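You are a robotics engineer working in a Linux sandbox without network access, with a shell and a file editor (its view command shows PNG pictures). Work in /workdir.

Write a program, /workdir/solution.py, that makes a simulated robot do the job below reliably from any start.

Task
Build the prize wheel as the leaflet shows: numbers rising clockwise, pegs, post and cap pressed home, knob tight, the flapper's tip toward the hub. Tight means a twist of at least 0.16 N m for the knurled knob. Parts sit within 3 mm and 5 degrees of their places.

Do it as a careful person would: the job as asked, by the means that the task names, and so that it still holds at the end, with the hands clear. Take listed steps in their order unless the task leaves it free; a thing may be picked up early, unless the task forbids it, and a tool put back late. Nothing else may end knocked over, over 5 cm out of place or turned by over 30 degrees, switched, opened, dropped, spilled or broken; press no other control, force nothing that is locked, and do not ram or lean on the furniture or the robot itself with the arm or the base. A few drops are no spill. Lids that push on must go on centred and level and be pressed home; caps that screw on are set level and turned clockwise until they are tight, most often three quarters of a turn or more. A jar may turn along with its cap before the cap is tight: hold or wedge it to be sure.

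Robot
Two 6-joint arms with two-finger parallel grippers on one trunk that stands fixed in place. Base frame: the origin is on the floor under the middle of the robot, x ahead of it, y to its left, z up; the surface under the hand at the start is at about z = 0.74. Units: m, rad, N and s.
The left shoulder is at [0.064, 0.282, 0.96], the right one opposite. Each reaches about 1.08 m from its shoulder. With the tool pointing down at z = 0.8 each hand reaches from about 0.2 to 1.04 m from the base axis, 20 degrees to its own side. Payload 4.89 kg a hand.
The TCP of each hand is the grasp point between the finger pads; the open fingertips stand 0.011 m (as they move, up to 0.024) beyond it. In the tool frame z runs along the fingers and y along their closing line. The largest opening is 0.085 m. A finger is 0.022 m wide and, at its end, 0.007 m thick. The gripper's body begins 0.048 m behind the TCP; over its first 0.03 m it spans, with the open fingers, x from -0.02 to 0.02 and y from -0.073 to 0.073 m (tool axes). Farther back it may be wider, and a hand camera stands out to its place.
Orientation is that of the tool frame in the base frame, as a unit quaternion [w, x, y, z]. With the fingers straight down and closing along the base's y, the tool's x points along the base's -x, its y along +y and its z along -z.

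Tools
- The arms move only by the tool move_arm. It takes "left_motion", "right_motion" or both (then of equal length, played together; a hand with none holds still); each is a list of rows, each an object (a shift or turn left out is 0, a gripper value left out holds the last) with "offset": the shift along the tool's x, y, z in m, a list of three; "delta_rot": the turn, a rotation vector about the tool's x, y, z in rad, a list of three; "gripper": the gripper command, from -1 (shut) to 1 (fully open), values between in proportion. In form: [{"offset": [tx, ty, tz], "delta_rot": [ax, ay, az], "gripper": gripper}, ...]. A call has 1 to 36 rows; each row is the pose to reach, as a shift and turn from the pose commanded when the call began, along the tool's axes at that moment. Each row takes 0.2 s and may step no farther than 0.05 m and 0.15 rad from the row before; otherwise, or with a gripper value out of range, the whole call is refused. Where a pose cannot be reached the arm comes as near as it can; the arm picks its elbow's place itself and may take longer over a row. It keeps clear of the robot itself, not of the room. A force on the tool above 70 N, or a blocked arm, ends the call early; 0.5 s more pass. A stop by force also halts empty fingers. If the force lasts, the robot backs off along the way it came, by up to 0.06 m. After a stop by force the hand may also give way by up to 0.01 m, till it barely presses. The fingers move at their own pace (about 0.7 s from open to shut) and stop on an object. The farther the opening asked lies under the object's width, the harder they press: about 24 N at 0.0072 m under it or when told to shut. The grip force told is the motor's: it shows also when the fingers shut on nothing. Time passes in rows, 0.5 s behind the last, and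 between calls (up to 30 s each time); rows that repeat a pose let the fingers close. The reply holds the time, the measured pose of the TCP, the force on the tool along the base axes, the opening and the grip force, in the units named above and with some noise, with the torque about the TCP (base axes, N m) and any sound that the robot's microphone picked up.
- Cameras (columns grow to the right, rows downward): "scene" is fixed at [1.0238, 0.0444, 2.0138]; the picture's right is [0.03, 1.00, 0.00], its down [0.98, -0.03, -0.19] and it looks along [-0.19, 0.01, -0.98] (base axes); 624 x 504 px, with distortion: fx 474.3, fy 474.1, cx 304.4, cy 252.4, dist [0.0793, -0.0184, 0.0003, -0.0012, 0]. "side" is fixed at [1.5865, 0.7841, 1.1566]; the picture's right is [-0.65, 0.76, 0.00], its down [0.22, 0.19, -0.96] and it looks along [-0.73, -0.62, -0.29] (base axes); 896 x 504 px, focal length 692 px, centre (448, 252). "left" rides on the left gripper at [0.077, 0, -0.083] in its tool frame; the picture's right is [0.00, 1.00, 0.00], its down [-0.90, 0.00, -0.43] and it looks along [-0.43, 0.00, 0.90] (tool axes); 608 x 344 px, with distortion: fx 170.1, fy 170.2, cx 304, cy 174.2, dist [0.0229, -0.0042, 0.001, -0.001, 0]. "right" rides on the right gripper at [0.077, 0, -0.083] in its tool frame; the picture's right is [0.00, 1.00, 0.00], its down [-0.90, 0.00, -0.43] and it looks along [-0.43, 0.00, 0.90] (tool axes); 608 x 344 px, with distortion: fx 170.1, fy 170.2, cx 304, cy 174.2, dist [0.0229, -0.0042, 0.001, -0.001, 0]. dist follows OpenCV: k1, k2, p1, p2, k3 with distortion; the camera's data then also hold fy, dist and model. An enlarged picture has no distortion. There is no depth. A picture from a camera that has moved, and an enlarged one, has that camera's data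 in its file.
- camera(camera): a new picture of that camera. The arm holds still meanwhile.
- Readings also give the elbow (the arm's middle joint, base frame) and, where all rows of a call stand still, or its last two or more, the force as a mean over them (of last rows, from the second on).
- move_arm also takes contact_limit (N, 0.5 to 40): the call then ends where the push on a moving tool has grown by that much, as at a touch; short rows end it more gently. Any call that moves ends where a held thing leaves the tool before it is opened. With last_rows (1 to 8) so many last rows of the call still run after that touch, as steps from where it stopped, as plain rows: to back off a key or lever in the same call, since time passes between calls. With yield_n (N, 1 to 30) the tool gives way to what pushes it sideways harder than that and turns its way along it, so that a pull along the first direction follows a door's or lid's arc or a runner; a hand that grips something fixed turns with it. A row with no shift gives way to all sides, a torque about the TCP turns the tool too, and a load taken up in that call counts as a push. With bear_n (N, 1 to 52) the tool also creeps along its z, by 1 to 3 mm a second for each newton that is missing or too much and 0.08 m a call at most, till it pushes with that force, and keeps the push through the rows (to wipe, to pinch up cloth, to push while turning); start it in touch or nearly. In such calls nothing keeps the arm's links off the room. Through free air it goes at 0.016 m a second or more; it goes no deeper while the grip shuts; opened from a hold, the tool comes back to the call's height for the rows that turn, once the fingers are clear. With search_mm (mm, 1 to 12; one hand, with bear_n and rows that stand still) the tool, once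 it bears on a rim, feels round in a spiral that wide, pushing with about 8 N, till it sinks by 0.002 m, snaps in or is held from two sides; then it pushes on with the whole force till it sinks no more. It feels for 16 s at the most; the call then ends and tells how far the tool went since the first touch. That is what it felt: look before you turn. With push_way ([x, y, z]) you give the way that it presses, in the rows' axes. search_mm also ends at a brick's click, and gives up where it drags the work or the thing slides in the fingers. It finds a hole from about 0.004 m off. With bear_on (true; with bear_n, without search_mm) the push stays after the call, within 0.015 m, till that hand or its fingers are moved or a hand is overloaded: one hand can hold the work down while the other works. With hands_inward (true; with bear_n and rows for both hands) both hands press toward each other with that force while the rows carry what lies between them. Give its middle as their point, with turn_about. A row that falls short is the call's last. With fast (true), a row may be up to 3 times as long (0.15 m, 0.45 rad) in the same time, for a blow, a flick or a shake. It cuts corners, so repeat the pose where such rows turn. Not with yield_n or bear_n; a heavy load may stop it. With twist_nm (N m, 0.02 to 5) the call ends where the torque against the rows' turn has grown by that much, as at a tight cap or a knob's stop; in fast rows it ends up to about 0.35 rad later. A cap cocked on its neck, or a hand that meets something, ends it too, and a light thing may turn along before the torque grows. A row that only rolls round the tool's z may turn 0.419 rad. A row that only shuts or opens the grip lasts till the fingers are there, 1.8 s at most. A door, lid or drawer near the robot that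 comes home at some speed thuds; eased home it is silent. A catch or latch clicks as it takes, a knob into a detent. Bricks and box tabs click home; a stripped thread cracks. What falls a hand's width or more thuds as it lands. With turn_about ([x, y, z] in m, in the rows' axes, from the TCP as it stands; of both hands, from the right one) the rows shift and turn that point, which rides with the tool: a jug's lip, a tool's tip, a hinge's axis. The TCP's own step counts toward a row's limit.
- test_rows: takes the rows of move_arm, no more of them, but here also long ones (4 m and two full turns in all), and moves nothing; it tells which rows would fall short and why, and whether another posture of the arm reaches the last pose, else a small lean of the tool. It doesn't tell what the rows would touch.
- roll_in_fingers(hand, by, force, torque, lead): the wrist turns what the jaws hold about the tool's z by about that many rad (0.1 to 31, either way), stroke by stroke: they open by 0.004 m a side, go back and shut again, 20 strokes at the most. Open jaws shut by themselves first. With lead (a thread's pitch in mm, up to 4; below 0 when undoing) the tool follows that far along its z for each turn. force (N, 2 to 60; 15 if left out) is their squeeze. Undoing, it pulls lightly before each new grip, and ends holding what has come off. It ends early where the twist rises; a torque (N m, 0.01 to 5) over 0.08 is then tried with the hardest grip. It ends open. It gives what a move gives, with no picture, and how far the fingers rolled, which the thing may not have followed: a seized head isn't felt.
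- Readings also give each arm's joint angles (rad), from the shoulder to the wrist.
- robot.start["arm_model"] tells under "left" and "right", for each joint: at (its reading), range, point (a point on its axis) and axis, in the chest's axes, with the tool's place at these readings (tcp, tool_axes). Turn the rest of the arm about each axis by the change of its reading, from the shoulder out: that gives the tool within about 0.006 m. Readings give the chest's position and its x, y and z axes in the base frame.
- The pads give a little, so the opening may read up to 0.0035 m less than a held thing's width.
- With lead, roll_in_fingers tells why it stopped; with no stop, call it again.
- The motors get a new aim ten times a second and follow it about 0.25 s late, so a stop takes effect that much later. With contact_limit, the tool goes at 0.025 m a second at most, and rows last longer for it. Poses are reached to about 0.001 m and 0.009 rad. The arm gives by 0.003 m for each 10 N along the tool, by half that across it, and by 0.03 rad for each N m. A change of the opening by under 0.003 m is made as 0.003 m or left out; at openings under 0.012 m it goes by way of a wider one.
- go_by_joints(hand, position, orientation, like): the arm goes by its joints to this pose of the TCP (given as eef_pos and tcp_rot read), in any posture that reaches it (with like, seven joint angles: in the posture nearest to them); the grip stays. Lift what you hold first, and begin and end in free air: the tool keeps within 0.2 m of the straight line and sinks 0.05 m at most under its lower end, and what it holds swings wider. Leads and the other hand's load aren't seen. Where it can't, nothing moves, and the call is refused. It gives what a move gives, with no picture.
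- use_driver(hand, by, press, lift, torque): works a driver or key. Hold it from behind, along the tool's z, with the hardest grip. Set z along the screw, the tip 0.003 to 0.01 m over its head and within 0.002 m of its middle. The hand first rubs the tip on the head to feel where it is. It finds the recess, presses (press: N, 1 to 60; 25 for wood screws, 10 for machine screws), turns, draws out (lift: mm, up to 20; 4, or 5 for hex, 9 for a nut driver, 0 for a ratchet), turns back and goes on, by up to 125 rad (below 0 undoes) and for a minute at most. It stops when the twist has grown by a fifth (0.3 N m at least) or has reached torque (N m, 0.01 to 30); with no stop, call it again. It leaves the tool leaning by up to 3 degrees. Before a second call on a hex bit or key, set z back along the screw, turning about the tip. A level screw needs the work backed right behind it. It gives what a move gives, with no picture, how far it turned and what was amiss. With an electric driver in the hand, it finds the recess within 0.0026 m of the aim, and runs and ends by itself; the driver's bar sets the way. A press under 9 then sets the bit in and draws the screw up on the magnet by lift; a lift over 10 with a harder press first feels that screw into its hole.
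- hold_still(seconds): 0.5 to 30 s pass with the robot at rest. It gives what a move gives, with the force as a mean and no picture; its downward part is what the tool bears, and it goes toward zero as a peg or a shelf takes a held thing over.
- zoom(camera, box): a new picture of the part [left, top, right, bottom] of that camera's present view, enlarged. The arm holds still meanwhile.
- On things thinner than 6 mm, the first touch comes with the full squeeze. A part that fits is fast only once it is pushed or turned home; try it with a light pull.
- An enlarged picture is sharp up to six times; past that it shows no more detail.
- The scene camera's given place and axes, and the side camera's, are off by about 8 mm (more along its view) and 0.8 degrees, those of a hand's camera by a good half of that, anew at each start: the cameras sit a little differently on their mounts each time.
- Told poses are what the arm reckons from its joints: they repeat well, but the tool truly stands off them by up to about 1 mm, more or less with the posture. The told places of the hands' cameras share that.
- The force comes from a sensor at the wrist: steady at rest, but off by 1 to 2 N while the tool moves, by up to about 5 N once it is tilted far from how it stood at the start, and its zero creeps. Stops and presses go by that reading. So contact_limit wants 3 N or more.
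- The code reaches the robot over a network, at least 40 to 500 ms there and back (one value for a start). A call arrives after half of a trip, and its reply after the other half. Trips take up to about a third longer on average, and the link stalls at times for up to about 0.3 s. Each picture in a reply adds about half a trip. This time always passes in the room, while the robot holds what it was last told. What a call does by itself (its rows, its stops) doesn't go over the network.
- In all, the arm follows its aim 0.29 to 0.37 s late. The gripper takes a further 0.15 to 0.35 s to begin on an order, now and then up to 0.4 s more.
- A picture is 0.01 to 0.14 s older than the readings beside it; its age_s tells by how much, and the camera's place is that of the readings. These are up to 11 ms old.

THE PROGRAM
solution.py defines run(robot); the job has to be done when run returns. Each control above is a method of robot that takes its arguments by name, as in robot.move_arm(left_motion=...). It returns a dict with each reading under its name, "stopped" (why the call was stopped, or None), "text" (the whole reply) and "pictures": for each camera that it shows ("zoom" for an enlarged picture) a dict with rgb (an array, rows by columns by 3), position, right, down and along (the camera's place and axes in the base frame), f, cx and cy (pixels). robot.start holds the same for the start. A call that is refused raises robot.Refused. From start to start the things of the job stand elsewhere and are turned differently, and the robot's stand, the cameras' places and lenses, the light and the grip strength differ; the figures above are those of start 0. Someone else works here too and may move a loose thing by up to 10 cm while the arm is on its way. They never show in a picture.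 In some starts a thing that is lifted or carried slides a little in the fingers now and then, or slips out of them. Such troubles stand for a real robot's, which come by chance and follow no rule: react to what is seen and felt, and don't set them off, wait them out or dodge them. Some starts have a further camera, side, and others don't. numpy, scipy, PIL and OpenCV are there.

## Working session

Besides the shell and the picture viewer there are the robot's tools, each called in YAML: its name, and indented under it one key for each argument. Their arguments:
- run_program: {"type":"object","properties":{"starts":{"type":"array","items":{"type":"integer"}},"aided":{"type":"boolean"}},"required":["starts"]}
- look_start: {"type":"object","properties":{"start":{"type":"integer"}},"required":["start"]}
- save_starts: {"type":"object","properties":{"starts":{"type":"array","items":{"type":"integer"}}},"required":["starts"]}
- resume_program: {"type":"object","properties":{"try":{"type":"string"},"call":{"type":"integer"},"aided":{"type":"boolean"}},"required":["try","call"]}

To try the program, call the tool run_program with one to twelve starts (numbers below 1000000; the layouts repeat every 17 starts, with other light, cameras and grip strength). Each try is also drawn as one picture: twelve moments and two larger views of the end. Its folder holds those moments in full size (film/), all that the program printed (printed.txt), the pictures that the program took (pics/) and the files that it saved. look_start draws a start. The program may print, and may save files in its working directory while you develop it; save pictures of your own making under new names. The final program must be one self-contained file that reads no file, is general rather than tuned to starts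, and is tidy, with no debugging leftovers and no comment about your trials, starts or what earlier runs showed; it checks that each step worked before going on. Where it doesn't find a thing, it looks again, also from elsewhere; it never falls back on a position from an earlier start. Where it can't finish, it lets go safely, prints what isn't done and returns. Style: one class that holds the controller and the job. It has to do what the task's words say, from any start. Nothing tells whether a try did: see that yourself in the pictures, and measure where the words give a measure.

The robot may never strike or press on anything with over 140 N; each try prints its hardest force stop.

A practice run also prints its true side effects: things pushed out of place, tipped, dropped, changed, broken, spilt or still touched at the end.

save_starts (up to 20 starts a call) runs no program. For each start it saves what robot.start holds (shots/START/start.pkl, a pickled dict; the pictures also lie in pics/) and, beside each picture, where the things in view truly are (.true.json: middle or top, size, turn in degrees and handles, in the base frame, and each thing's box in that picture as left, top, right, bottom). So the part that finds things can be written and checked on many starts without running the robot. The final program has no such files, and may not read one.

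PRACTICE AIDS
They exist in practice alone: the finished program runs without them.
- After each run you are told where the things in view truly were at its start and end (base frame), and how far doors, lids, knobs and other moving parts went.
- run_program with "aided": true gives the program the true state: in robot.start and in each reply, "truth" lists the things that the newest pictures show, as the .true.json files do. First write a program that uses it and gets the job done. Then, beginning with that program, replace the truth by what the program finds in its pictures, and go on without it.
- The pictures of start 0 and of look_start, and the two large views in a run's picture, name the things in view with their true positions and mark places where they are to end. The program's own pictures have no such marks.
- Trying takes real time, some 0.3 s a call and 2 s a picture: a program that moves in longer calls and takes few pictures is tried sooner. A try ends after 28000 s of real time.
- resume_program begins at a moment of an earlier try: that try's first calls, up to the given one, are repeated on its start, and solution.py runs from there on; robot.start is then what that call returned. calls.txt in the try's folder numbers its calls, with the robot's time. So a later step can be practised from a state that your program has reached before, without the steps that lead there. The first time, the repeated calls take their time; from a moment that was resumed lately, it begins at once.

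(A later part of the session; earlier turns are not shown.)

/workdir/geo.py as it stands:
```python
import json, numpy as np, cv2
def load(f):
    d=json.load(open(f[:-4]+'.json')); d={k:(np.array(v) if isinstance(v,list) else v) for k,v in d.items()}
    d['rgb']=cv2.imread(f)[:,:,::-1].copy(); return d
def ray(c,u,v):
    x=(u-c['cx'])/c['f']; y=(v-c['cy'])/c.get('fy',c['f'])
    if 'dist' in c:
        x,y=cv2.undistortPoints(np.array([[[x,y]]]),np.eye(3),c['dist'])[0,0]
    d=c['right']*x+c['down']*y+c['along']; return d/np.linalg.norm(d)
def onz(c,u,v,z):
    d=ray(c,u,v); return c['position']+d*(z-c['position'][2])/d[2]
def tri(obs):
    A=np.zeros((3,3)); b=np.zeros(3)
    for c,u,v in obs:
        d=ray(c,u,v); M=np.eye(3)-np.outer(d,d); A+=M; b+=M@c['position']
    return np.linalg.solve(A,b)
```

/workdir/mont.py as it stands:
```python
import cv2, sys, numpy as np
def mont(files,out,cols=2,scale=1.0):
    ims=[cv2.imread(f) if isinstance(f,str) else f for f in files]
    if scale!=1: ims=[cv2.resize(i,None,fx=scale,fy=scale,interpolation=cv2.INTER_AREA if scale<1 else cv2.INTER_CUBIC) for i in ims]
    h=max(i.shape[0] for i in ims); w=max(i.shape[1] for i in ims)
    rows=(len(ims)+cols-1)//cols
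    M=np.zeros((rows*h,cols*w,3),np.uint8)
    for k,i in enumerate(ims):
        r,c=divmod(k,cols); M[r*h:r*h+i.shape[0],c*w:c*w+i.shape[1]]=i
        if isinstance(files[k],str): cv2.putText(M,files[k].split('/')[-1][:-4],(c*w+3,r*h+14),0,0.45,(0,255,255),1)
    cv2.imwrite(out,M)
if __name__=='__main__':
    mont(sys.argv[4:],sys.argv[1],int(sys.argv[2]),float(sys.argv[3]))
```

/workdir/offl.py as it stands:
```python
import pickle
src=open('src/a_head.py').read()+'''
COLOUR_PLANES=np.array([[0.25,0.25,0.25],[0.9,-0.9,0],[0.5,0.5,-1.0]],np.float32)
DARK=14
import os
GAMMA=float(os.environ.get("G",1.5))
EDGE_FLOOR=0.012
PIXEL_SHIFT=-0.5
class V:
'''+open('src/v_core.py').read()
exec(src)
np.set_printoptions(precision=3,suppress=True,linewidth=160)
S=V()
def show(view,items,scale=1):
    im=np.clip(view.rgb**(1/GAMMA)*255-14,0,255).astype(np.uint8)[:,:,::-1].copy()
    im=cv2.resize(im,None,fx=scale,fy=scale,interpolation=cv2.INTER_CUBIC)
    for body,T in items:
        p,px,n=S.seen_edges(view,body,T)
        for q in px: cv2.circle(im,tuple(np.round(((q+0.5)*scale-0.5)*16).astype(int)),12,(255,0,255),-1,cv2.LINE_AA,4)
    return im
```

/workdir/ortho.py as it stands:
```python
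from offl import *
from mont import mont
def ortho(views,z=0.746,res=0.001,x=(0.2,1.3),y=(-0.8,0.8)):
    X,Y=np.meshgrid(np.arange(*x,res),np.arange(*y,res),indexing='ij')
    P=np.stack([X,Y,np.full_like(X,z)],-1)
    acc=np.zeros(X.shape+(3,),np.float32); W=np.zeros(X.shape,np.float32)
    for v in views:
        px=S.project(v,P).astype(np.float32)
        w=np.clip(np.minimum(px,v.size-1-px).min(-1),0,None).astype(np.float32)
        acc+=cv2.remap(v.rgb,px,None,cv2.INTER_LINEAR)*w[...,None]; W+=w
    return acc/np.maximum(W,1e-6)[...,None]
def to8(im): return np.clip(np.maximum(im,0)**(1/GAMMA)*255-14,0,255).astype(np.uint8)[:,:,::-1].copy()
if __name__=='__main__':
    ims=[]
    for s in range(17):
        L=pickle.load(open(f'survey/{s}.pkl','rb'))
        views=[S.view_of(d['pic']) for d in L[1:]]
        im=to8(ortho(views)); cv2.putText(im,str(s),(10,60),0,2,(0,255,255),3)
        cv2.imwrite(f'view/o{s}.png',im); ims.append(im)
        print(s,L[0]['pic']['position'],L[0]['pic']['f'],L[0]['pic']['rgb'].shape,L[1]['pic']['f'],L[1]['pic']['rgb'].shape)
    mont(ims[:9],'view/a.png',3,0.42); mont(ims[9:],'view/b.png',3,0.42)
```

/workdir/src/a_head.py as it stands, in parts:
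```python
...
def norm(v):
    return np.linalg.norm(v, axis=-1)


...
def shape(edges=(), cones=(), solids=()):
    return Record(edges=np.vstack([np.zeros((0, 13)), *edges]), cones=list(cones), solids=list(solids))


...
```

View /workdir/view/a.png

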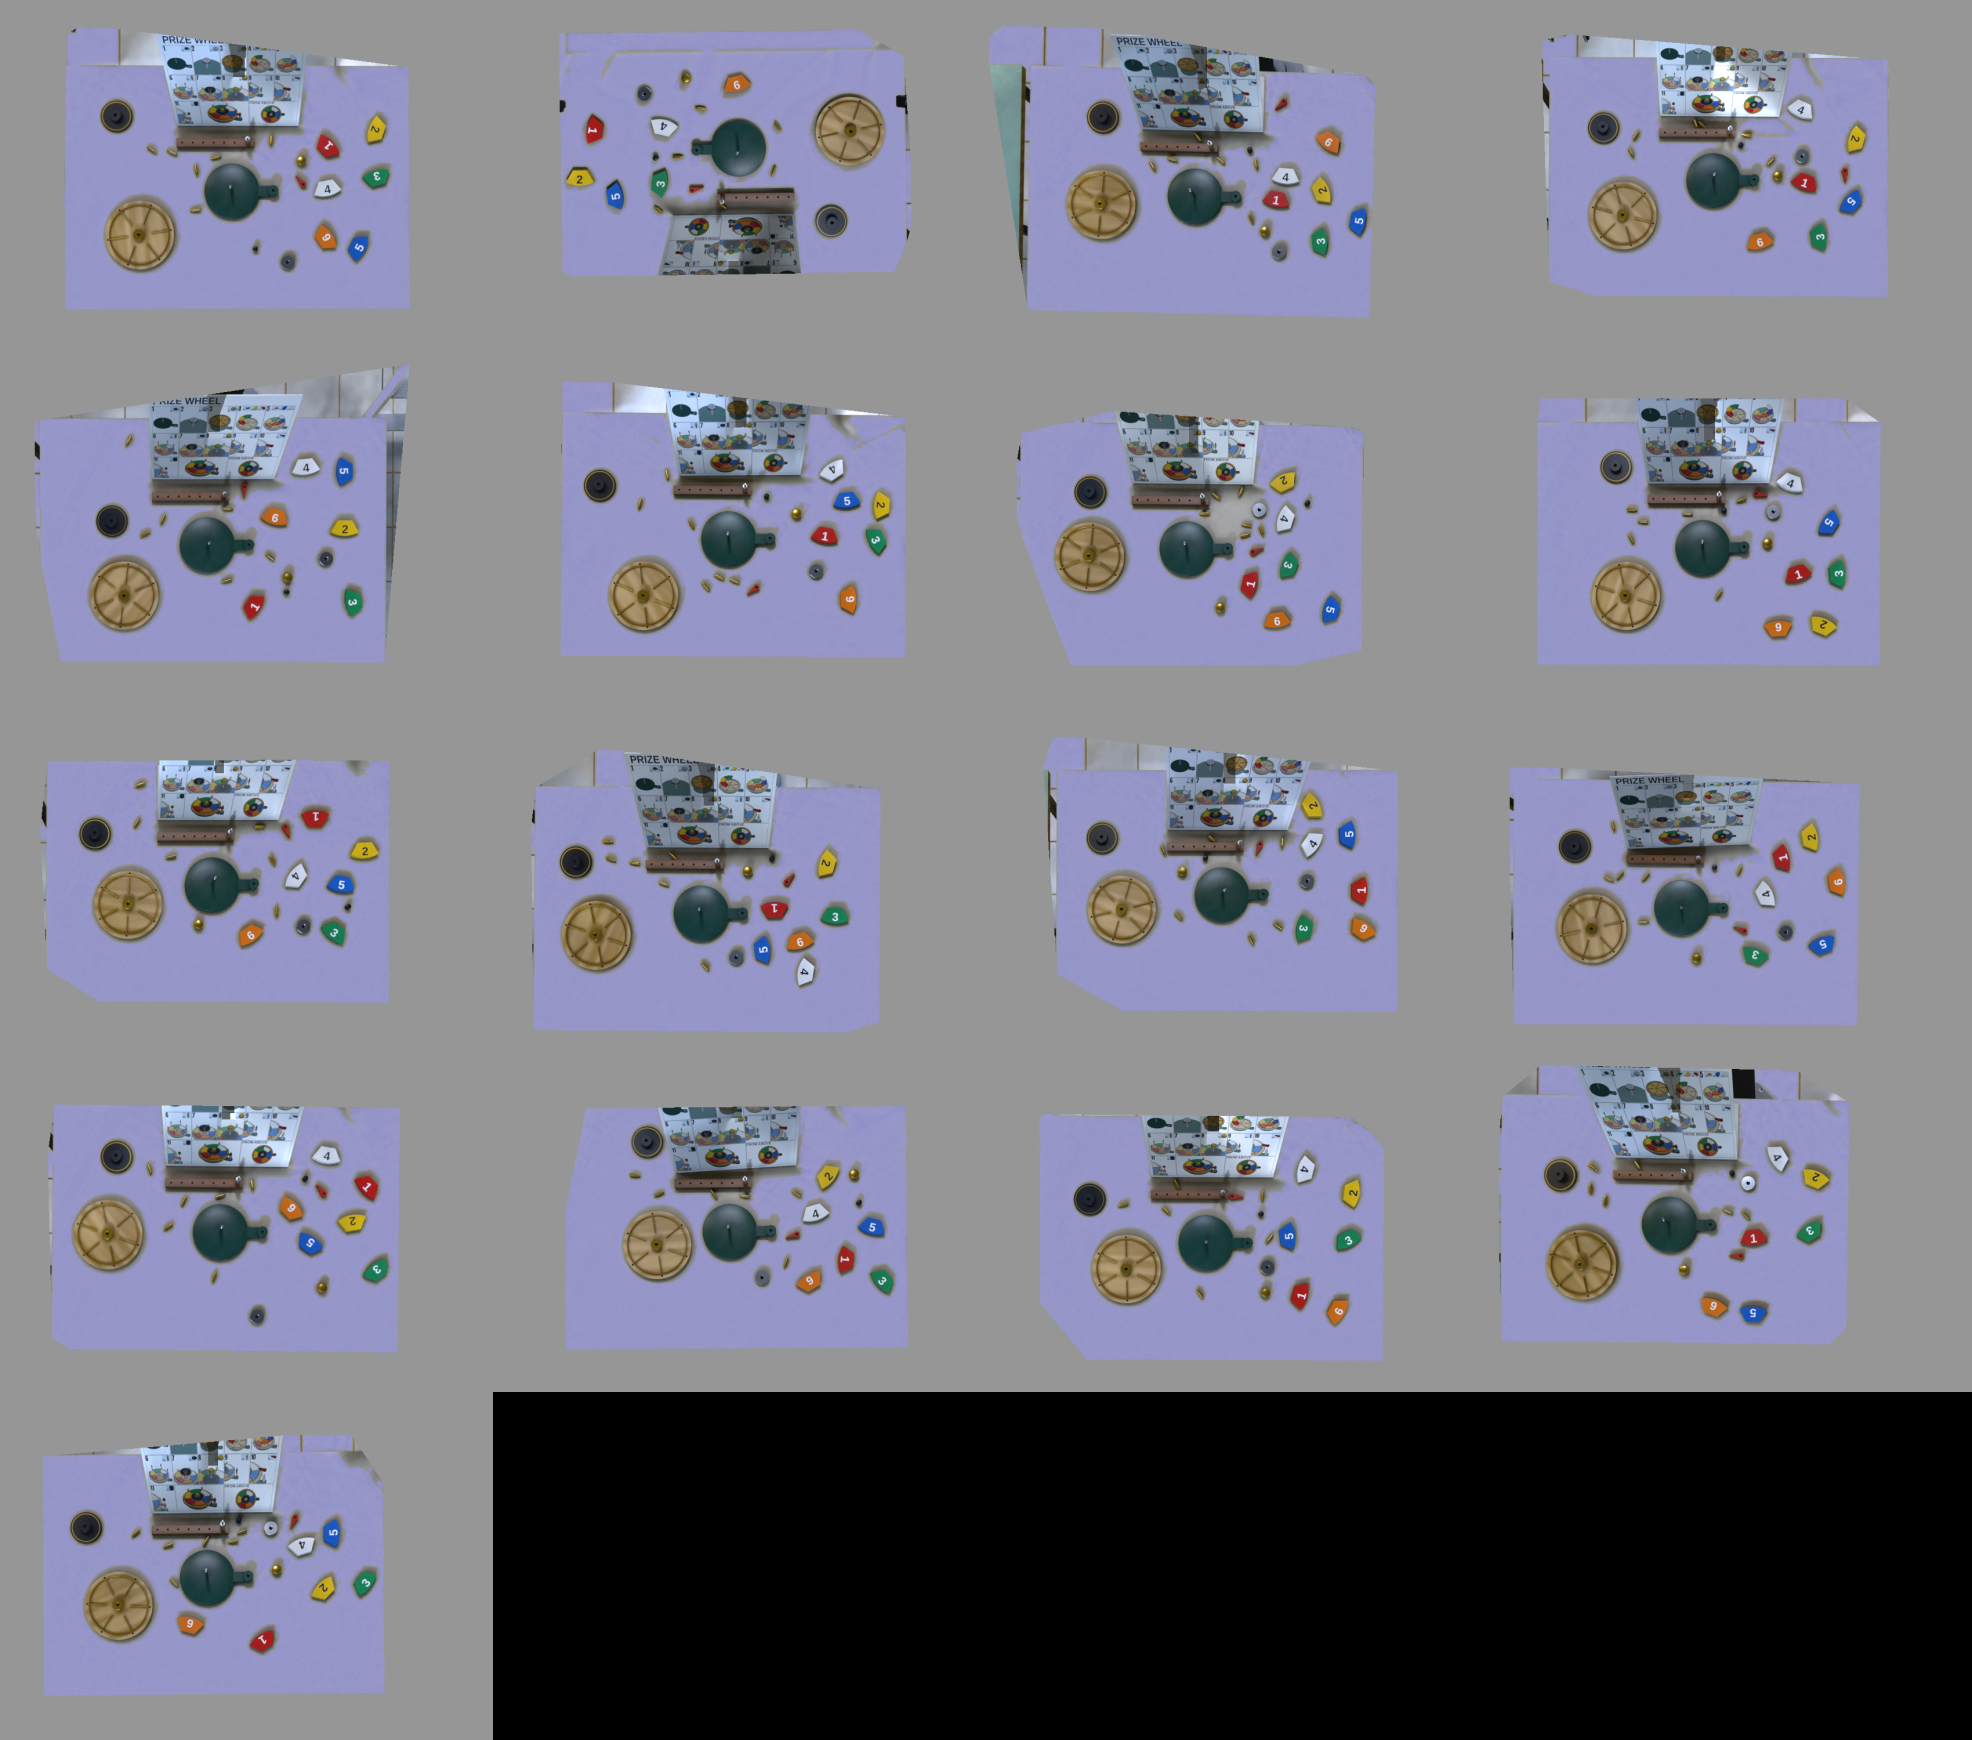

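```bash
cd /workdir; cat > det2.py <<'E'
from ortho import *
import json,glob,re
R=pickle.load(open('rel.pkl','rb'))
def truth(s):
    out={}
    txt=None
    for f in glob.glob(f'shots/{s}/pics/*.true.json'):
        for t in json.load(open(f))['things']:
            out[(t['name'],tuple(t['centre']))]=t
    return list(out.values())
TR={s:truth(s) for s in range(17)}
pickle.dump(TR,open('truth.pkl','wb'))
stats={}
for s in range(17):
    D=R[s]; c1=D[...,0]-D[...,1]; c2=D[...,1]-D[...,2]
    sat=np.hypot(c1,c2)
    n,lab,st,cen=cv2.connectedComponentsWithStats(cv2.morphologyEx((sat>0.3).astype(np.uint8),cv2.MORPH_CLOSE,np.ones((3,3))))
    P=np.c_[0.1+cen[:,1]*0.002,-0.85+cen[:,0]*0.002]
    a=[];b=[]
    for t in TR[s]:
        if ('segment' in t['name'] and 'white' not in t['name']) or 'wheel' in t['name']:
            d=norm(P-t['centre'][:2])+(st[:,4]<300)*1; k=d.argmin()
            if d[k]<0.06: a.append(complex(*t['centre'][:2])); b.append(complex(*P[k]))
    a=np.array(a);b=np.array(b); k,*_=np.linalg.lstsq(np.c_[a,np.ones(len(a))],b,rcond=None)
    print(s,len(TR[s]),'scale %.3f rot %.2f'%(abs(k[0]),np.degrees(np.angle(k[0]))),'off',np.round((b-a).mean()*1000),'res',np.round(np.abs(a*k[0]+k[1]-b).max()*1000,1))
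    X,Y=np.meshgrid(0.1+np.arange(D.shape[0])*0.002,-0.85+np.arange(D.shape[1])*0.002,indexing='ij')
    for t in TR[s]:
        c=complex(*t['centre'][:2])*k[0]+k[1]; z=(X+1j*Y-c)*np.exp(-1j*np.radians(t['yaw']))
        sx,sy=t['size'][:2]
        m=(z.real/sx*2)**2+(z.imag/sy*2)**2<0.7
        stats.setdefault(t['name'],[]).append(np.percentile(np.c_[D[m].mean(1),c1[m],c2[m]],[25,50,75],axis=0))
for k,v in stats.items():
    v=np.array(v); print(k,'median',np.median(v[:,1],0),'min',v[:,1].min(0),'max',v[:,1].max(0),'iqr',np.median(v[:,2]-v[:,0],0))
E
python3 det2.py
```

```text
0 16 scale 1.001 rot 0.15 off (19-12j) res 2.2
1 16 scale 1.007 rot 1.46 off (3+7j) res 7.7
2 16 scale 0.998 rot -1.39 off (-6+9j) res 1.0
3 16 scale 0.970 rot -0.04 off (31-7j) res 2.3
4 16 scale 1.004 rot -0.02 off (-12+3j) res 1.5
5 16 scale 0.998 rot -0.29 off (21+1j) res 1.7
6 16 scale 0.992 rot -0.26 off (3-22j) res 2.6
7 16 scale 1.000 rot 0.07 off (-2+10j) res 1.6
8 16 scale 0.998 rot -0.02 off (12+18j) res 2.0
9 16 scale 1.004 rot -0.51 off (11+8j) res 1.1
10 16 scale 0.993 rot -0.23 off (-4-0j) res 1.8
11 16 scale 1.006 rot -0.67 off (-9-14j) res 3.7
12 16 scale 1.007 rot -0.33 off (12+1j) res 1.1
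13 16 scale 0.994 rot 0.18 off (4+5j) res 1.2
14 16 scale 1.001 rot -0.27 off (-3-2j) res 0.7
15 16 scale 1.004 rot -0.83 off (-15-4j) res 2.0
16 16 scale 0.994 rot 0.56 off (-4+2j) res 1.8
thrust bearing median [-0.631 -0.095 -0.159] min [-0.95  -0.132 -0.205] max [ 0.288 -0.055 -0.131] iqr [0.045 0.011 0.009]
wooden wheel median [-0.227  0.164  0.348] min [-0.37   0.146  0.269] max [-0.188  0.179  0.491] iqr [0.259 0.039 0.14 ]
red segment median [-0.995  1.566  0.073] min [-1.112  1.195 -0.098] max [-0.733  1.741  0.269] iqr [0.107 0.152 0.082]
yellow segment median [-0.423  0.143  1.708] min [-0.516  0.129  1.302] max [-0.317  0.148  1.93 ] iqr [0.057 0.009 0.329]
green segment median [-0.862 -1.523  0.404] min [-0.893 -1.659  0.356] max [-0.781 -1.215  0.436] iqr [0.107 0.37  0.047]
white segment median [ 0.33  -0.051 -0.099] min [ 0.28  -0.06  -0.111] max [ 0.35  -0.045 -0.09 ] iqr [0.036 0.006 0.006]
blue segment median [-0.704 -1.185 -0.771] min [-0.748 -1.274 -0.79 ] max [-0.654 -1.041 -0.749] iqr [0.096 0.372 0.061]
orange segment median [-0.621  0.61   1.354] min [-0.674  0.587  0.764] max [-0.434  0.617  1.472] iqr [0.145 0.055 0.532]
hub cover median [-1.195 -0.071 -0.169] min [-1.45  -0.138 -0.277] max [-0.751  0.085  0.056] iqr [0.126 0.026 0.034]
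red flapper median [-0.866  1.108  0.125] min [-0.981  0.966  0.016] max [-0.773  1.238  0.303] iqr [0.165 0.341 0.097]
brass peg median [-0.547  0.147  0.751] min [-1.386 -0.001  0.053] max [-0.127  0.218  1.356] iqr [0.418 0.056 0.321]
```

```bash
cd /workdir; python3 - <<'E'
import pickle,cv2,numpy as np
from mont import mont
L=pickle.load(open('runs/004_start0/metro.pkl','rb'))+pickle.load(open('runs/005_start0/metro.pkl','rb'))
print([(i,d['tag'],d['cam']) for i,d in enumerate(L)])
ims=[d['pic']['rgb'][:,:,::-1] for d in L if d['tag'] in('wheel','hub','hole','post','rim')]
mont(ims[:9],'view/a.png',3)
E
```

```text
[(0, 'base', 'left'), (1, 'base', 'left'), (2, 'base', 'left'), (3, 'base', 'left'), (4, 'base', 'left'), (5, 'base', 'left'), (6, 'base', 'left'), (7, 'base', 'left'), (8, 'base', 'left'), (9, 'base', 'left'), (10, 'base', 'left'), (11, 'base', 'left'), (12, 'base', 'left'), (13, 'base', 'left'), (14, 'base', 'left'), (15, 'base', 'left'), (16, 'base', 'left'), (17, 'base', 'left'), (18, 'base', 'left'), (19, 'base', 'left'), (20, 'base', 'left'), (21, 'base', 'left'), (22, 'base', 'left'), (23, 'base', 'left'), (24, 'base', 'left'), (25, 'base', 'left'), (26, 'base', 'left'), (27, 'base', 'left'), (28, 'base', 'left'), (29, 'base', 'left'), (30, 'base', 'left'), (31, 'base', 'left'), (32, 'socket', 'left'), (33, 'socket', 'left'), (34, 'socket', 'left'), (35, 'socket', 'left'), (36, 'socket', 'left'), (37, 'socket', 'left'), (38, 'socket', 'left'), (39, 'socket', 'left'), (40, 'post', 'left'), (41, 'post', 'left'), (42, 'post', 'left'), (43, 'post', 'left'), (44, 'flapper', 'left'), (45, 'flapper', 'left'), (46, 'flapper', 'left'), (47, 'flapper', 'left'), (48, 'flapper', 'left'), (49, 'flapper', 'left'), (50, 'flapper', 'left'), (51, 'flapper', 'left'),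 (52, 'flapper', 'left'), (53, 'flapper', 'left'), (54, 'knob', 'left'), (55, 'knob', 'left'), (56, 'knob', 'left'), (57, 'knob', 'left'), (58, 'knob', 'left'), (59, 'knob', 'left'), (60, 'knob', 'left'), (61, 'knob', 'left'), (62, 'knob', 'left'), (63, 'knob', 'left'), (64, 'red', 'left'), (65, 'red', 'left'), (66, 'red', 'left'), (67, 'red', 'left'), (68, 'red', 'left'), (69, 'red', 'left'), (70, 'red', 'left'), (71, 'red', 'left'), (72, 'red', 'left'), (73, 'red', 'left'), (74, 'white', 'left'), (75, 'white', 'left'), (76, 'white', 'left'), (77, 'white', 'left'), (78, 'white', 'left'), (79, 'white', 'left'), (80, 'white', 'left'), (81, 'white', 'left'), (82, 'white', 'left'), (83, 'white', 'left'), (84, 'orange', 'left'), (85, 'orange', 'left'), (86, 'orange', 'left'), (87, 'orange', 'left'), (88, 'orange', 'left'), (89, 'orange', 'left'), (90, 'orange', 'left'), (91, 'orange', 'left'), (92, 'orange', 'left'), (93, 'orange', 'left'), (94, 'bearing', 'left'), (95, 'bearing', 'left'), (96, 'bearing', 'left'), (97, 'cap', 'left'), (98, 'cap', 'left'), (99, 'cap', 'left'), (100, 'cap', 'left'), (101, 'cap', 'left'), (102, 'cap', 'left'), (103, 'cap', 'left'), (104, 'cap', 'left'), (105, 'wheel', 'right'), (106, 'wheel', 'right'), (107, 'wheel', 'right'), (108, 'wheel', 'right'), (109, 'wheel', 'right'), (110, 'wheel', 'right'), (111, 'wheel', 'right'), (112, 'wheel', 'right'), (113, 'wheel', 'right'), (114, 'wheel', 'right'), (115, 'wheel', 'right'), (116, 'wheel', 'right'), (117, 'wheel', 'right'), (118, 'wheel', 'right'), (119, 'wheel', 'right'), (120, 'wheel', 'right'), (121, 'hub', 'right'), (122, 'hub', 'right'), (123, 'hub', 'right'), (124, 'hub', 'right'), (125, 'hub', 'right'), (126, 'hub', 'right'), (127, 'hub', 'right'), (128, 'hub', 'right'), (129, 'peg', 'right'),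 (130, 'peg', 'right'), (131, 'peg', 'right'), (132, 'peg', 'right'), (133, 'peg', 'right'), (134, 'peg', 'right'), (135, 'peg', 'right'), (136, 'peg', 'right'), (137, 'peg', 'right'), (138, 'peg', 'right'), (139, 'base', 'right'), (140, 'base', 'right'), (141, 'base', 'right'), (142, 'base', 'right'), (143, 'base', 'right'), (144, 'base', 'right'), (145, 'base', 'right'), (146, 'base', 'right'), (147, 'base', 'right'), (148, 'base', 'right'), (149, 'base', 'right'), (150, 'base', 'right'), (151, 'base', 'right'), (152, 'base', 'right'), (153, 'base', 'right'), (154, 'base', 'right'), (155, 'rack', 'right'), (156, 'rack', 'right'), (157, 'rack', 'right'), (158, 'rack', 'right'), (159, 'cover', 'right'), (160, 'cover', 'right'), (161, 'cover', 'right'), (162, 'cover', 'right'), (163, 'cover', 'right'), (164, 'cover', 'right'), (165, 'cover', 'right'), (166, 'cover', 'right'), (167, 'cover', 'right'), (168, 'cover', 'right'), (169, 'cover', 'right'), (170, 'cover', 'right'), (171, 'base', 'left'), (172, 'base', 'left'), (173, 'base', 'left'), (174, 'base', 'left'), (175, 'base', 'left'), (176, 'base', 'left'), (177, 'base', 'left'), (178, 'base', 'left'), (179, 'base', 'left'), (180, 'base', 'left'), (181, 'base', 'left'), (182, 'socket', 'left'), (183, 'socket', 'left'), (184, 'socket', 'left'), (185, 'spindle', 'left'), (186, 'spindle', 'left'), (187, 'spindle', 'left'), (188, 'post', 'left'), (189, 'post', 'left'), (190, 'post', 'left'), (191, 'gx', 'side'), (192, 'pads', 'left'), (193, 'gx', 'side'), (194, 'pads', 'left'), (195, 'gx', 'side'), (196, 'pads', 'left'), (197, 'gx', 'side'), (198, 'pads', 'left'), (199, 'gx', 'side'), (200, 'gy', 'side'), (201, 'gy', 'side'), (202, 'b0', 'scene'), (203, 'b1', 'scene'), (204, 'pads', 'right'), (205, 'base2', 'right'), (206,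 'base2', 'right'), (207, 'base2', 'right'), (208, 'base2', 'right'), (209, 'base2', 'right'), (210, 'base2', 'right'), (211, 'base2', 'right'), (212, 'base2', 'right'), (213, 'base2', 'right'), (214, 'base2', 'right'), (215, 'base2', 'right')]
```

View /workdir/view/a.png

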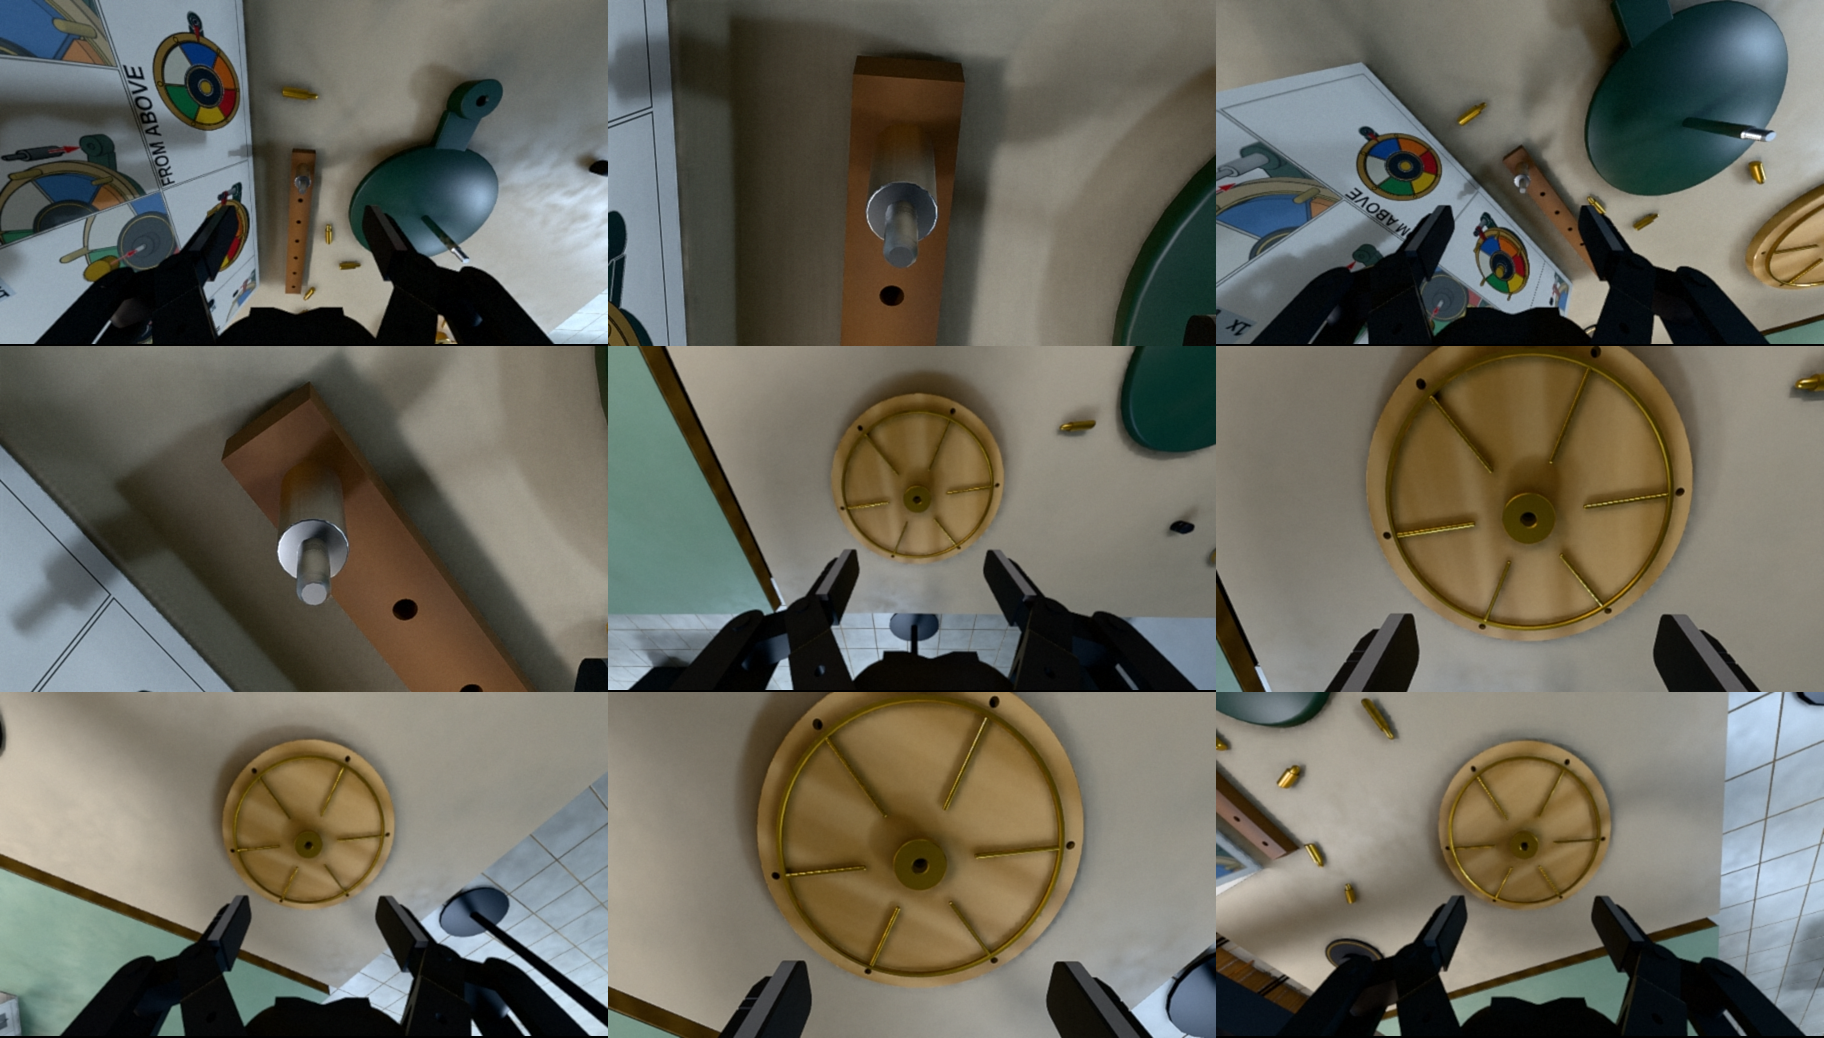

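```bash
cd /workdir; mkdir -p old; mv metro*.py ba.py offl.py ortho.py det1.py det2.py geo.py exlib.py old/; cp -r src old/src; rm src/*
cat > src/a_head.py <<'E'
"""Builds the prize wheel of the leaflet with two arms.

The scene camera charts the table, and the hand cameras measure each part and its seat by fitting
known outlines to their pictures. A planner chooses hand, grasp and way. Each part is looked at in
the hand, felt into its seat and checked there before the next step begins.
"""
from types import SimpleNamespace as Record

import cv2
import numpy as np
from scipy.spatial import ConvexHull
from scipy.spatial.transform import Rotation

MM = 0.001
DEG = np.pi / 180
UP = np.array([0.0, 0.0, 1.0])
TABLE = 0.74
HANDS = ("left", "right")


# ---------------------------------------------------------------- rigid poses (4 x 4)

def pose(place=(0, 0, 0), axes=np.eye(3)):
    T = np.eye(4)
    T[:3, :3], T[:3, 3] = axes, place
    return T


def shift(x=0.0, y=0.0, z=0.0):
    return pose((x, y, z))


def turn(x=0.0, y=0.0, z=0.0):
    return pose(axes=cv2.Rodrigues(np.array([x, y, z], float))[0])


def inverse(T):
    return pose(-T[:3, :3].T @ T[:3, 3], T[:3, :3].T)


def carry(T, points):
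    return points @ T[:3, :3].T + T[:3, 3]


def rotvec(T):
    return Rotation.from_matrix(T[..., :3, :3]).as_rotvec()


def nudged(T, twist):
    """T shifted by twist[:3] and turned about its own origin by twist[3:], in outer axes."""
    return pose(T[:3, 3] + twist[:3], turn(*twist[3:])[:3, :3] @ T[:3, :3])


def twist_between(A, B):
    return np.r_[B[:3, 3] - A[:3, 3], rotvec(B @ inverse(A))]


def heading(T):
    return float(np.arctan2(T[1, 0], T[0, 0]))


def wrap(angle, period=2 * np.pi):
    return (angle + period / 2) % period - period / 2


def norm(v):
    return np.linalg.norm(v, axis=-1)


def unit(v):
    return v / np.maximum(norm(v), 1e-12)[..., None]


def polar(radius, angle):
    return np.stack([radius * np.cos(angle), radius * np.sin(angle)], -1)


def spins(count):
    return np.array([turn(z=2 * np.pi * k / count) for k in range(count)])


def grid(*axes):
    return np.stack(np.meshgrid(*axes, indexing="ij"), -1).reshape(-1, len(axes)).astype(float)


def span(reach, step):
    return np.arange(-round(reach / step), round(reach / step) + 1) * step


# ---------------------------------------------------------------- shapes (measures in mm)
# A shape holds edge samples (point, tangent, the normals of the two faces, whether the edge
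# shows also where it is no outline), the cones whose outline depends on the view, and convex
# solids.

BEVELS = unit(np.delete(grid(*[(-1, 0, 1)] * 3), 13, 0))


def solid(corners):
    normals = np.unique(np.vstack([ConvexHull(corners).equations[:, :3], BEVELS]).round(6), axis=0)
    return Record(corners=corners, normals=normals, offsets=(corners @ normals.T).max(0))


def placed(solids, T):
    return [Record(corners=carry(T, s.corners), normals=s.normals @ T[:3, :3].T,
                   offsets=s.offsets + s.normals @ T[:3, :3].T @ T[:3, 3]) for s in solids]


def shape(edges=(), cones=(), solids=()):
    return Record(edges=np.vstack([np.zeros((0, 13)), *edges]), cones=list(cones), solids=list(solids))


def joined(*shapes):
    return shape([s.edges for s in shapes], [c for s in shapes for c in s.cones],
                 [b for s in shapes for b in s.solids])


def circle(radius, z, at, below=(0, 1), above=(0, 1), crisp=True):
    count = 12 * int(np.clip(2 + radius // 5.3, 2, 14))
    out = np.c_[polar(1, np.arange(count) * 2 * np.pi / count), np.zeros(count)]
    faces = [out * n[0] + UP * n[1] for n in (below, above)]
    return np.c_[(out * radius + [*at, z]) * MM, np.cross(UP, out), *faces, np.full(count, crisp)]


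def ring(radius, z, at=(0, 0)):
    """A hole's mouth or a painted line."""
    return shape([circle(radius, z, at)])


def lathe(profile, at=(0, 0), crisp=()):
    """A convex body of revolution; the profile lists (radius, z) from the bottom up."""
    profile = np.array(profile, float)
    steps = np.diff(profile, axis=0)
    normals = [(0, -1), *unit(np.c_[steps[:, 1], -steps[:, 0]]), (0, 1)]
    edges = [circle(r, z, at, normals[k], normals[k + 1], k in crisp) for k, (r, z) in enumerate(profile)]
    cones = [np.r_[at, profile[k], profile[k + 1]] * MM for k in range(len(steps)) if steps[k, 1] > 0.9]
    rim = polar(1, np.arange(24) * np.pi / 12)
    widest = np.flatnonzero(profile[:, 0] == profile[:, 0].max())[-1]
    rings = (profile[widest, 0], profile[0, 1]), profile[widest], profile[-1]
    if profile[0, 0] < profile[widest, 0] - 0.1:
        rings = profile[0], *rings[1:]
    return shape(edges, cones, [solid(np.vstack([np.c_[rim * r + at, np.full(24, z)] for r, z in rings]) * MM)])


def prism(outline, low, high, spacing=2.0, crisp=True):
    """A convex, anticlockwise outline drawn up from low to high."""
    outline = np.array(outline, float)
    edges = []
    for a, b in zip(outline, np.roll(outline, -1, 0)):
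        count = int(norm(b - a) / spacing + 0.77) or 1
        points = a + np.outer((np.arange(count) + 0.5) / count, b - a)
        along = np.r_[unit(b - a), 0]
        for z, face, shows in ((low, -UP, False), (high, UP, crisp)):
            rest = np.r_[along, np.cross(along, UP), face, shows]
            edges.append(np.c_[points * MM, np.full(count, z * MM), np.tile(rest, (count, 1))])
    for before, a, b in zip(np.roll(outline, 1, 0), outline, np.roll(outline, -1, 0)):
        faces = [np.cross(np.r_[unit(d), 0], UP) for d in (a - before, b - a)]
        if faces[0] @ faces[1] < 0.9:
            edges += [np.r_[np.r_[a, z] * MM, UP, *faces, 0] for z in np.linspace(low, high, 6)[1:-1]]
    corners = [np.r_[p, z] for p in outline for z in (low, high)]
    return shape(edges, solids=[solid(np.array(corners) * MM)])


def block(x, y, z, spacing=2.0, crisp=True):
    return prism([(x[0], y[0]), (x[1], y[0]), (x[1], y[1]), (x[0], y[1])], *z, spacing, crisp)


def hidden(solids, points, eye, margin=0.3 * MM):
    """Which points have one of the solids between them and the eye."""
    out = np.zeros(len(points), bool)
    rays = eye - points
    for s in solids:
        beyond = s.normals @ eye > s.offsets - margin
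        room = s.offsets - margin - points @ s.normals.T
        near = np.flatnonzero(~(room[:, beyond] < 0).any(1))
        rate = rays[near] @ s.normals.T
        t = room[near] / np.where(np.abs(rate) < 1e-12, 1e-12, rate)
        out[near] |= np.where(rate < 0, t, 0).max(1) < np.where(rate >= 0, t, 1).min(1)
    return out


def gaps(solids, centres, radii, most):
    """The free room between each sphere and the solids, up to most."""
    out = np.full(len(centres), most)
    low, high = ((centres + sign * (radii + most)[:, None]).T.copy() for sign in (-1, 1))
    for s in solids:
        near = np.flatnonzero(low[2] < s.corners[:, 2].max())
        for k in (0, 1):
            near = near[(low[k, near] < s.corners[:, k].max()) & (high[k, near] > s.corners[:, k].min())]
        out[near] = np.minimum(out[near], (centres[near] @ s.normals.T - s.offsets).max(1) - radii[near])
    return out


def outline_of(body, eye):
    """Points and tangents of the edges that a shape shows to an eye in its frame."""
    e = body.edges
    first, second = (((eye - e[:, :3]) * e[:, k:k + 3]).sum(1) > 0 for k in (6, 9))
    rows = [e[(first != second) | (first & (e[:, 12] > 0)), :6]]
    for x, y, r0, z0, r1, z1 in body.cones:
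        away = eye[:2] - (x, y)
        cosine = (r0 + (r1 - r0) / (z1 - z0) * (eye[2] - z0)) / max(norm(away), 1e-9)
        if abs(cosine) < 1:
            count = int((z1 - z0) / (1.3 * MM)) + 1
            for angle in np.arctan2(away[1], away[0]) + np.array([-1, 1]) * np.arccos(cosine):
                a, b = (np.r_[polar(r, angle) + (x, y), z] for r, z in ((r0, z0), (r1, z1)))
                points = a + np.outer((np.arange(count) + 0.5) / count, b - a)
                rows.append(np.c_[points, np.tile(unit(b - a), (count, 1))])
    rows = np.vstack(rows)
    rows = rows[~hidden(body.solids, rows[:, :3], eye)]
    return rows[:, :3], rows[:, 3:]


E
cat > src/b_kit.py <<'E'
# ---------------------------------------------------------------- the kit (measures in mm)

SOCKET, PEG_CIRCLE, SEGMENT_CIRCLE, POST_IN_RACK = 142, 109.4, 73, 112
HOLES = polar(PEG_CIRCLE, np.arange(6) * 60 * DEG)

BASE = joined(lathe([(94, 0), (95, 1), (95, 10), (94.4, 11.4), (93, 12)]),
              block((80, 130), (-17.4, 17.4), (0, 12.3), crisp=False),
              lathe([(18, 0), (18, 21), (17, 22)], (SOCKET, 0)),
              lathe([(5, 12), (5, 72)]), lathe([(4.2, 72), (4.2, 82.5), (3, 84)]))
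BEARING = joined(lathe([(23.4, 0), (24, 0.6), (24, 9.2), (23.2, 10)]), ring(6.7, 10))
WHEEL = joined(lathe([(118, 0), (118, 12)], crisp=(1,)), lathe([(19, 12), (19, 23.2), (18.2, 24)]),
               ring(5.8, 24), *[ring(3.1, 12, at) for at in HOLES])
SEGMENT = prism(np.vstack([polar(98.5, np.linspace(-28.8, 28.8, 13) * DEG), [(45.8, 24), (45.8, -24)]])
                - (SEGMENT_CIRCLE, 0), 0, 11.4)
PEG = joined(lathe([(1.8, 0), (3, 1.5), (3, 10)]), lathe([(5, 10), (5, 34.3), (3.7, 36)]))
COVER = joined(lathe([(55, 0), (55, 4.2), (54.4, 4.8)]), ring(47, 4.8), ring(50, 4.8),
               lathe([(19.8, 4.8), (19.8, 15.2), (19, 16)]), ring(5.8, 16))
KNOB = lathe([(15.3, 0), (16.3, 1), (16.3, 11.5), (14.4, 14.7), (7.2, 17)])
POST = joined(lathe([(2.8, -12), (4, -10.5), (4, 0)]), lathe([(8, 0), (8, 35)], crisp=(1,)),
              lathe([(3.5, 35), (3.5, 51), (2.2, 53)]))
FLAPPER = joined(lathe([(10.6, 0), (10.6, 9.4), (10, 10)]), ring(3.9, 10),
                 prism([(5, -8.3), (40, -1), (40, 1), (5, 8.3)], 0, 10, 1.3, False))
CAP = lathe([(9, 0), (9, 12.5), (4, 17.5)])
RACK = block((-133, 133), (-15, 15), (0, 15))
LEAFLET = block((-297, 0), (-210, 210), (-2, 0), 5.0)
LEAFLET.solids.append(solid(grid((-297, -1), (-210, 210), (-2,)).repeat(2, 0) * MM
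                            + np.tile([(0, 0, 0), (0, 0, -1e-4)], (4, 1))))

# Brightness, red over green and green over blue, as log ratios to the bare table: middle and spread.
COLOURS = dict(
    red=((-0.95, 1.35, 0.1), (0.7, 0.65, 0.45)), yellow=((-0.42, 0.14, 1.65), (0.35, 0.15, 0.65)),
    green=((-0.86, -1.45, 0.4), (0.45, 0.65, 0.3)), white=((0.33, -0.05, -0.1), (0.2, 0.07, 0.08)),
    blue=((-0.7, -1.15, -0.77), (0.45, 0.55, 0.35)), orange=((-0.6, 0.6, 1.25), (0.45, 0.2, 0.7)),
    wood=((-0.3, 0.165, 0.45), (0.6, 0.1, 0.3)), brass=((-0.6, 0.16, 0.95), (1.1, 0.2, 0.6)),
    steel=((-0.35, -0.1, -0.17), (1.1, 0.08, 0.11)), black=((-1.4, -0.07, -0.15), (0.75, 0.25, 0.35)),
    enamel=((-1.15, -0.6, -0.1), (0.8, 0.45, 0.25)), teak=((-0.8, 0.38, 0.15), (0.7, 0.2, 0.25)),
    paper=((-0.1, -0.15, -0.17), (0.6, 0.11, 0.12)))


def kind(body, colour, turns=1, rest=np.eye(4)):
    """A sort of thing. It rests on the table in the pose rest; turns headings tell it apart."""
    return Record(body=body, colour=colour, turns=turns, rest=rest)


KINDS = dict(
    leaflet=kind(LEAFLET, "paper", rest=turn(y=60 * DEG)),
    base=kind(BASE, "enamel", 24),
    wheel=kind(WHEEL, "wood"),
    rack=kind(RACK, "teak", 72),
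    cover=kind(COVER, "black"),
    **{f"segment {k + 1}": kind(SEGMENT, colour, 36)
       for k, colour in enumerate(("red", "yellow", "green", "white", "blue", "orange"))},
    post=kind(POST, "steel"),
    bearing=kind(BEARING, "steel"),
    knob=kind(KNOB, "brass"),
    flapper=kind(FLAPPER, "red", 24),
    cap=kind(CAP, "black"),
    **{f"peg {k + 1}": kind(PEG, "brass", 24, shift(z=5 * MM) @ turn(y=90 * DEG) @ shift(z=-20 * MM))
       for k in range(6)})

# ---------------------------------------------------------------- pictures

COLOUR_PLANES = np.array([[0.25, 0.25, 0.25], [0.9, -0.9, 0], [0.5, 0.5, -1.0]], np.float32)
TONE_PLANES = np.array([[1 / 3, 1 / 3, 1 / 3], [1, -1, 0], [0, 1, -1]], np.float32)
DARK, GAMMA, EDGE_FLOOR, PIXEL_SHIFT = 14, 1.5, 0.012, -0.5
CELL, CHART_CORNER, CHART_SIZE = 2 * MM, np.array([0.1, -0.85]), (600, 850)


E
python3 - <<'E'
import pickle,cv2,numpy as np
from mont import mont
L=pickle.load(open('runs/004_start0/metro.pkl','rb'))+pickle.load(open('runs/005_start0/metro.pkl','rb'))
ims=[L[i]['pic']['rgb'][:,:,::-1] for i in (191,200)]
s=pickle.load(open('shots/1/start.pkl','rb'))
print(s['pictures'].keys())
for k in (1,2,3,4,5,6,7):
    s=pickle.load(open(f'shots/{k}/start.pkl','rb'))
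    if 'side' in s['pictures']: ims.append(s['pictures']['side']['rgb'][:,:,::-1])
mont(ims[:6],'view/a.png',2)
E
```

```text
dict_keys(['scene', 'right', 'left', 'side'])
```

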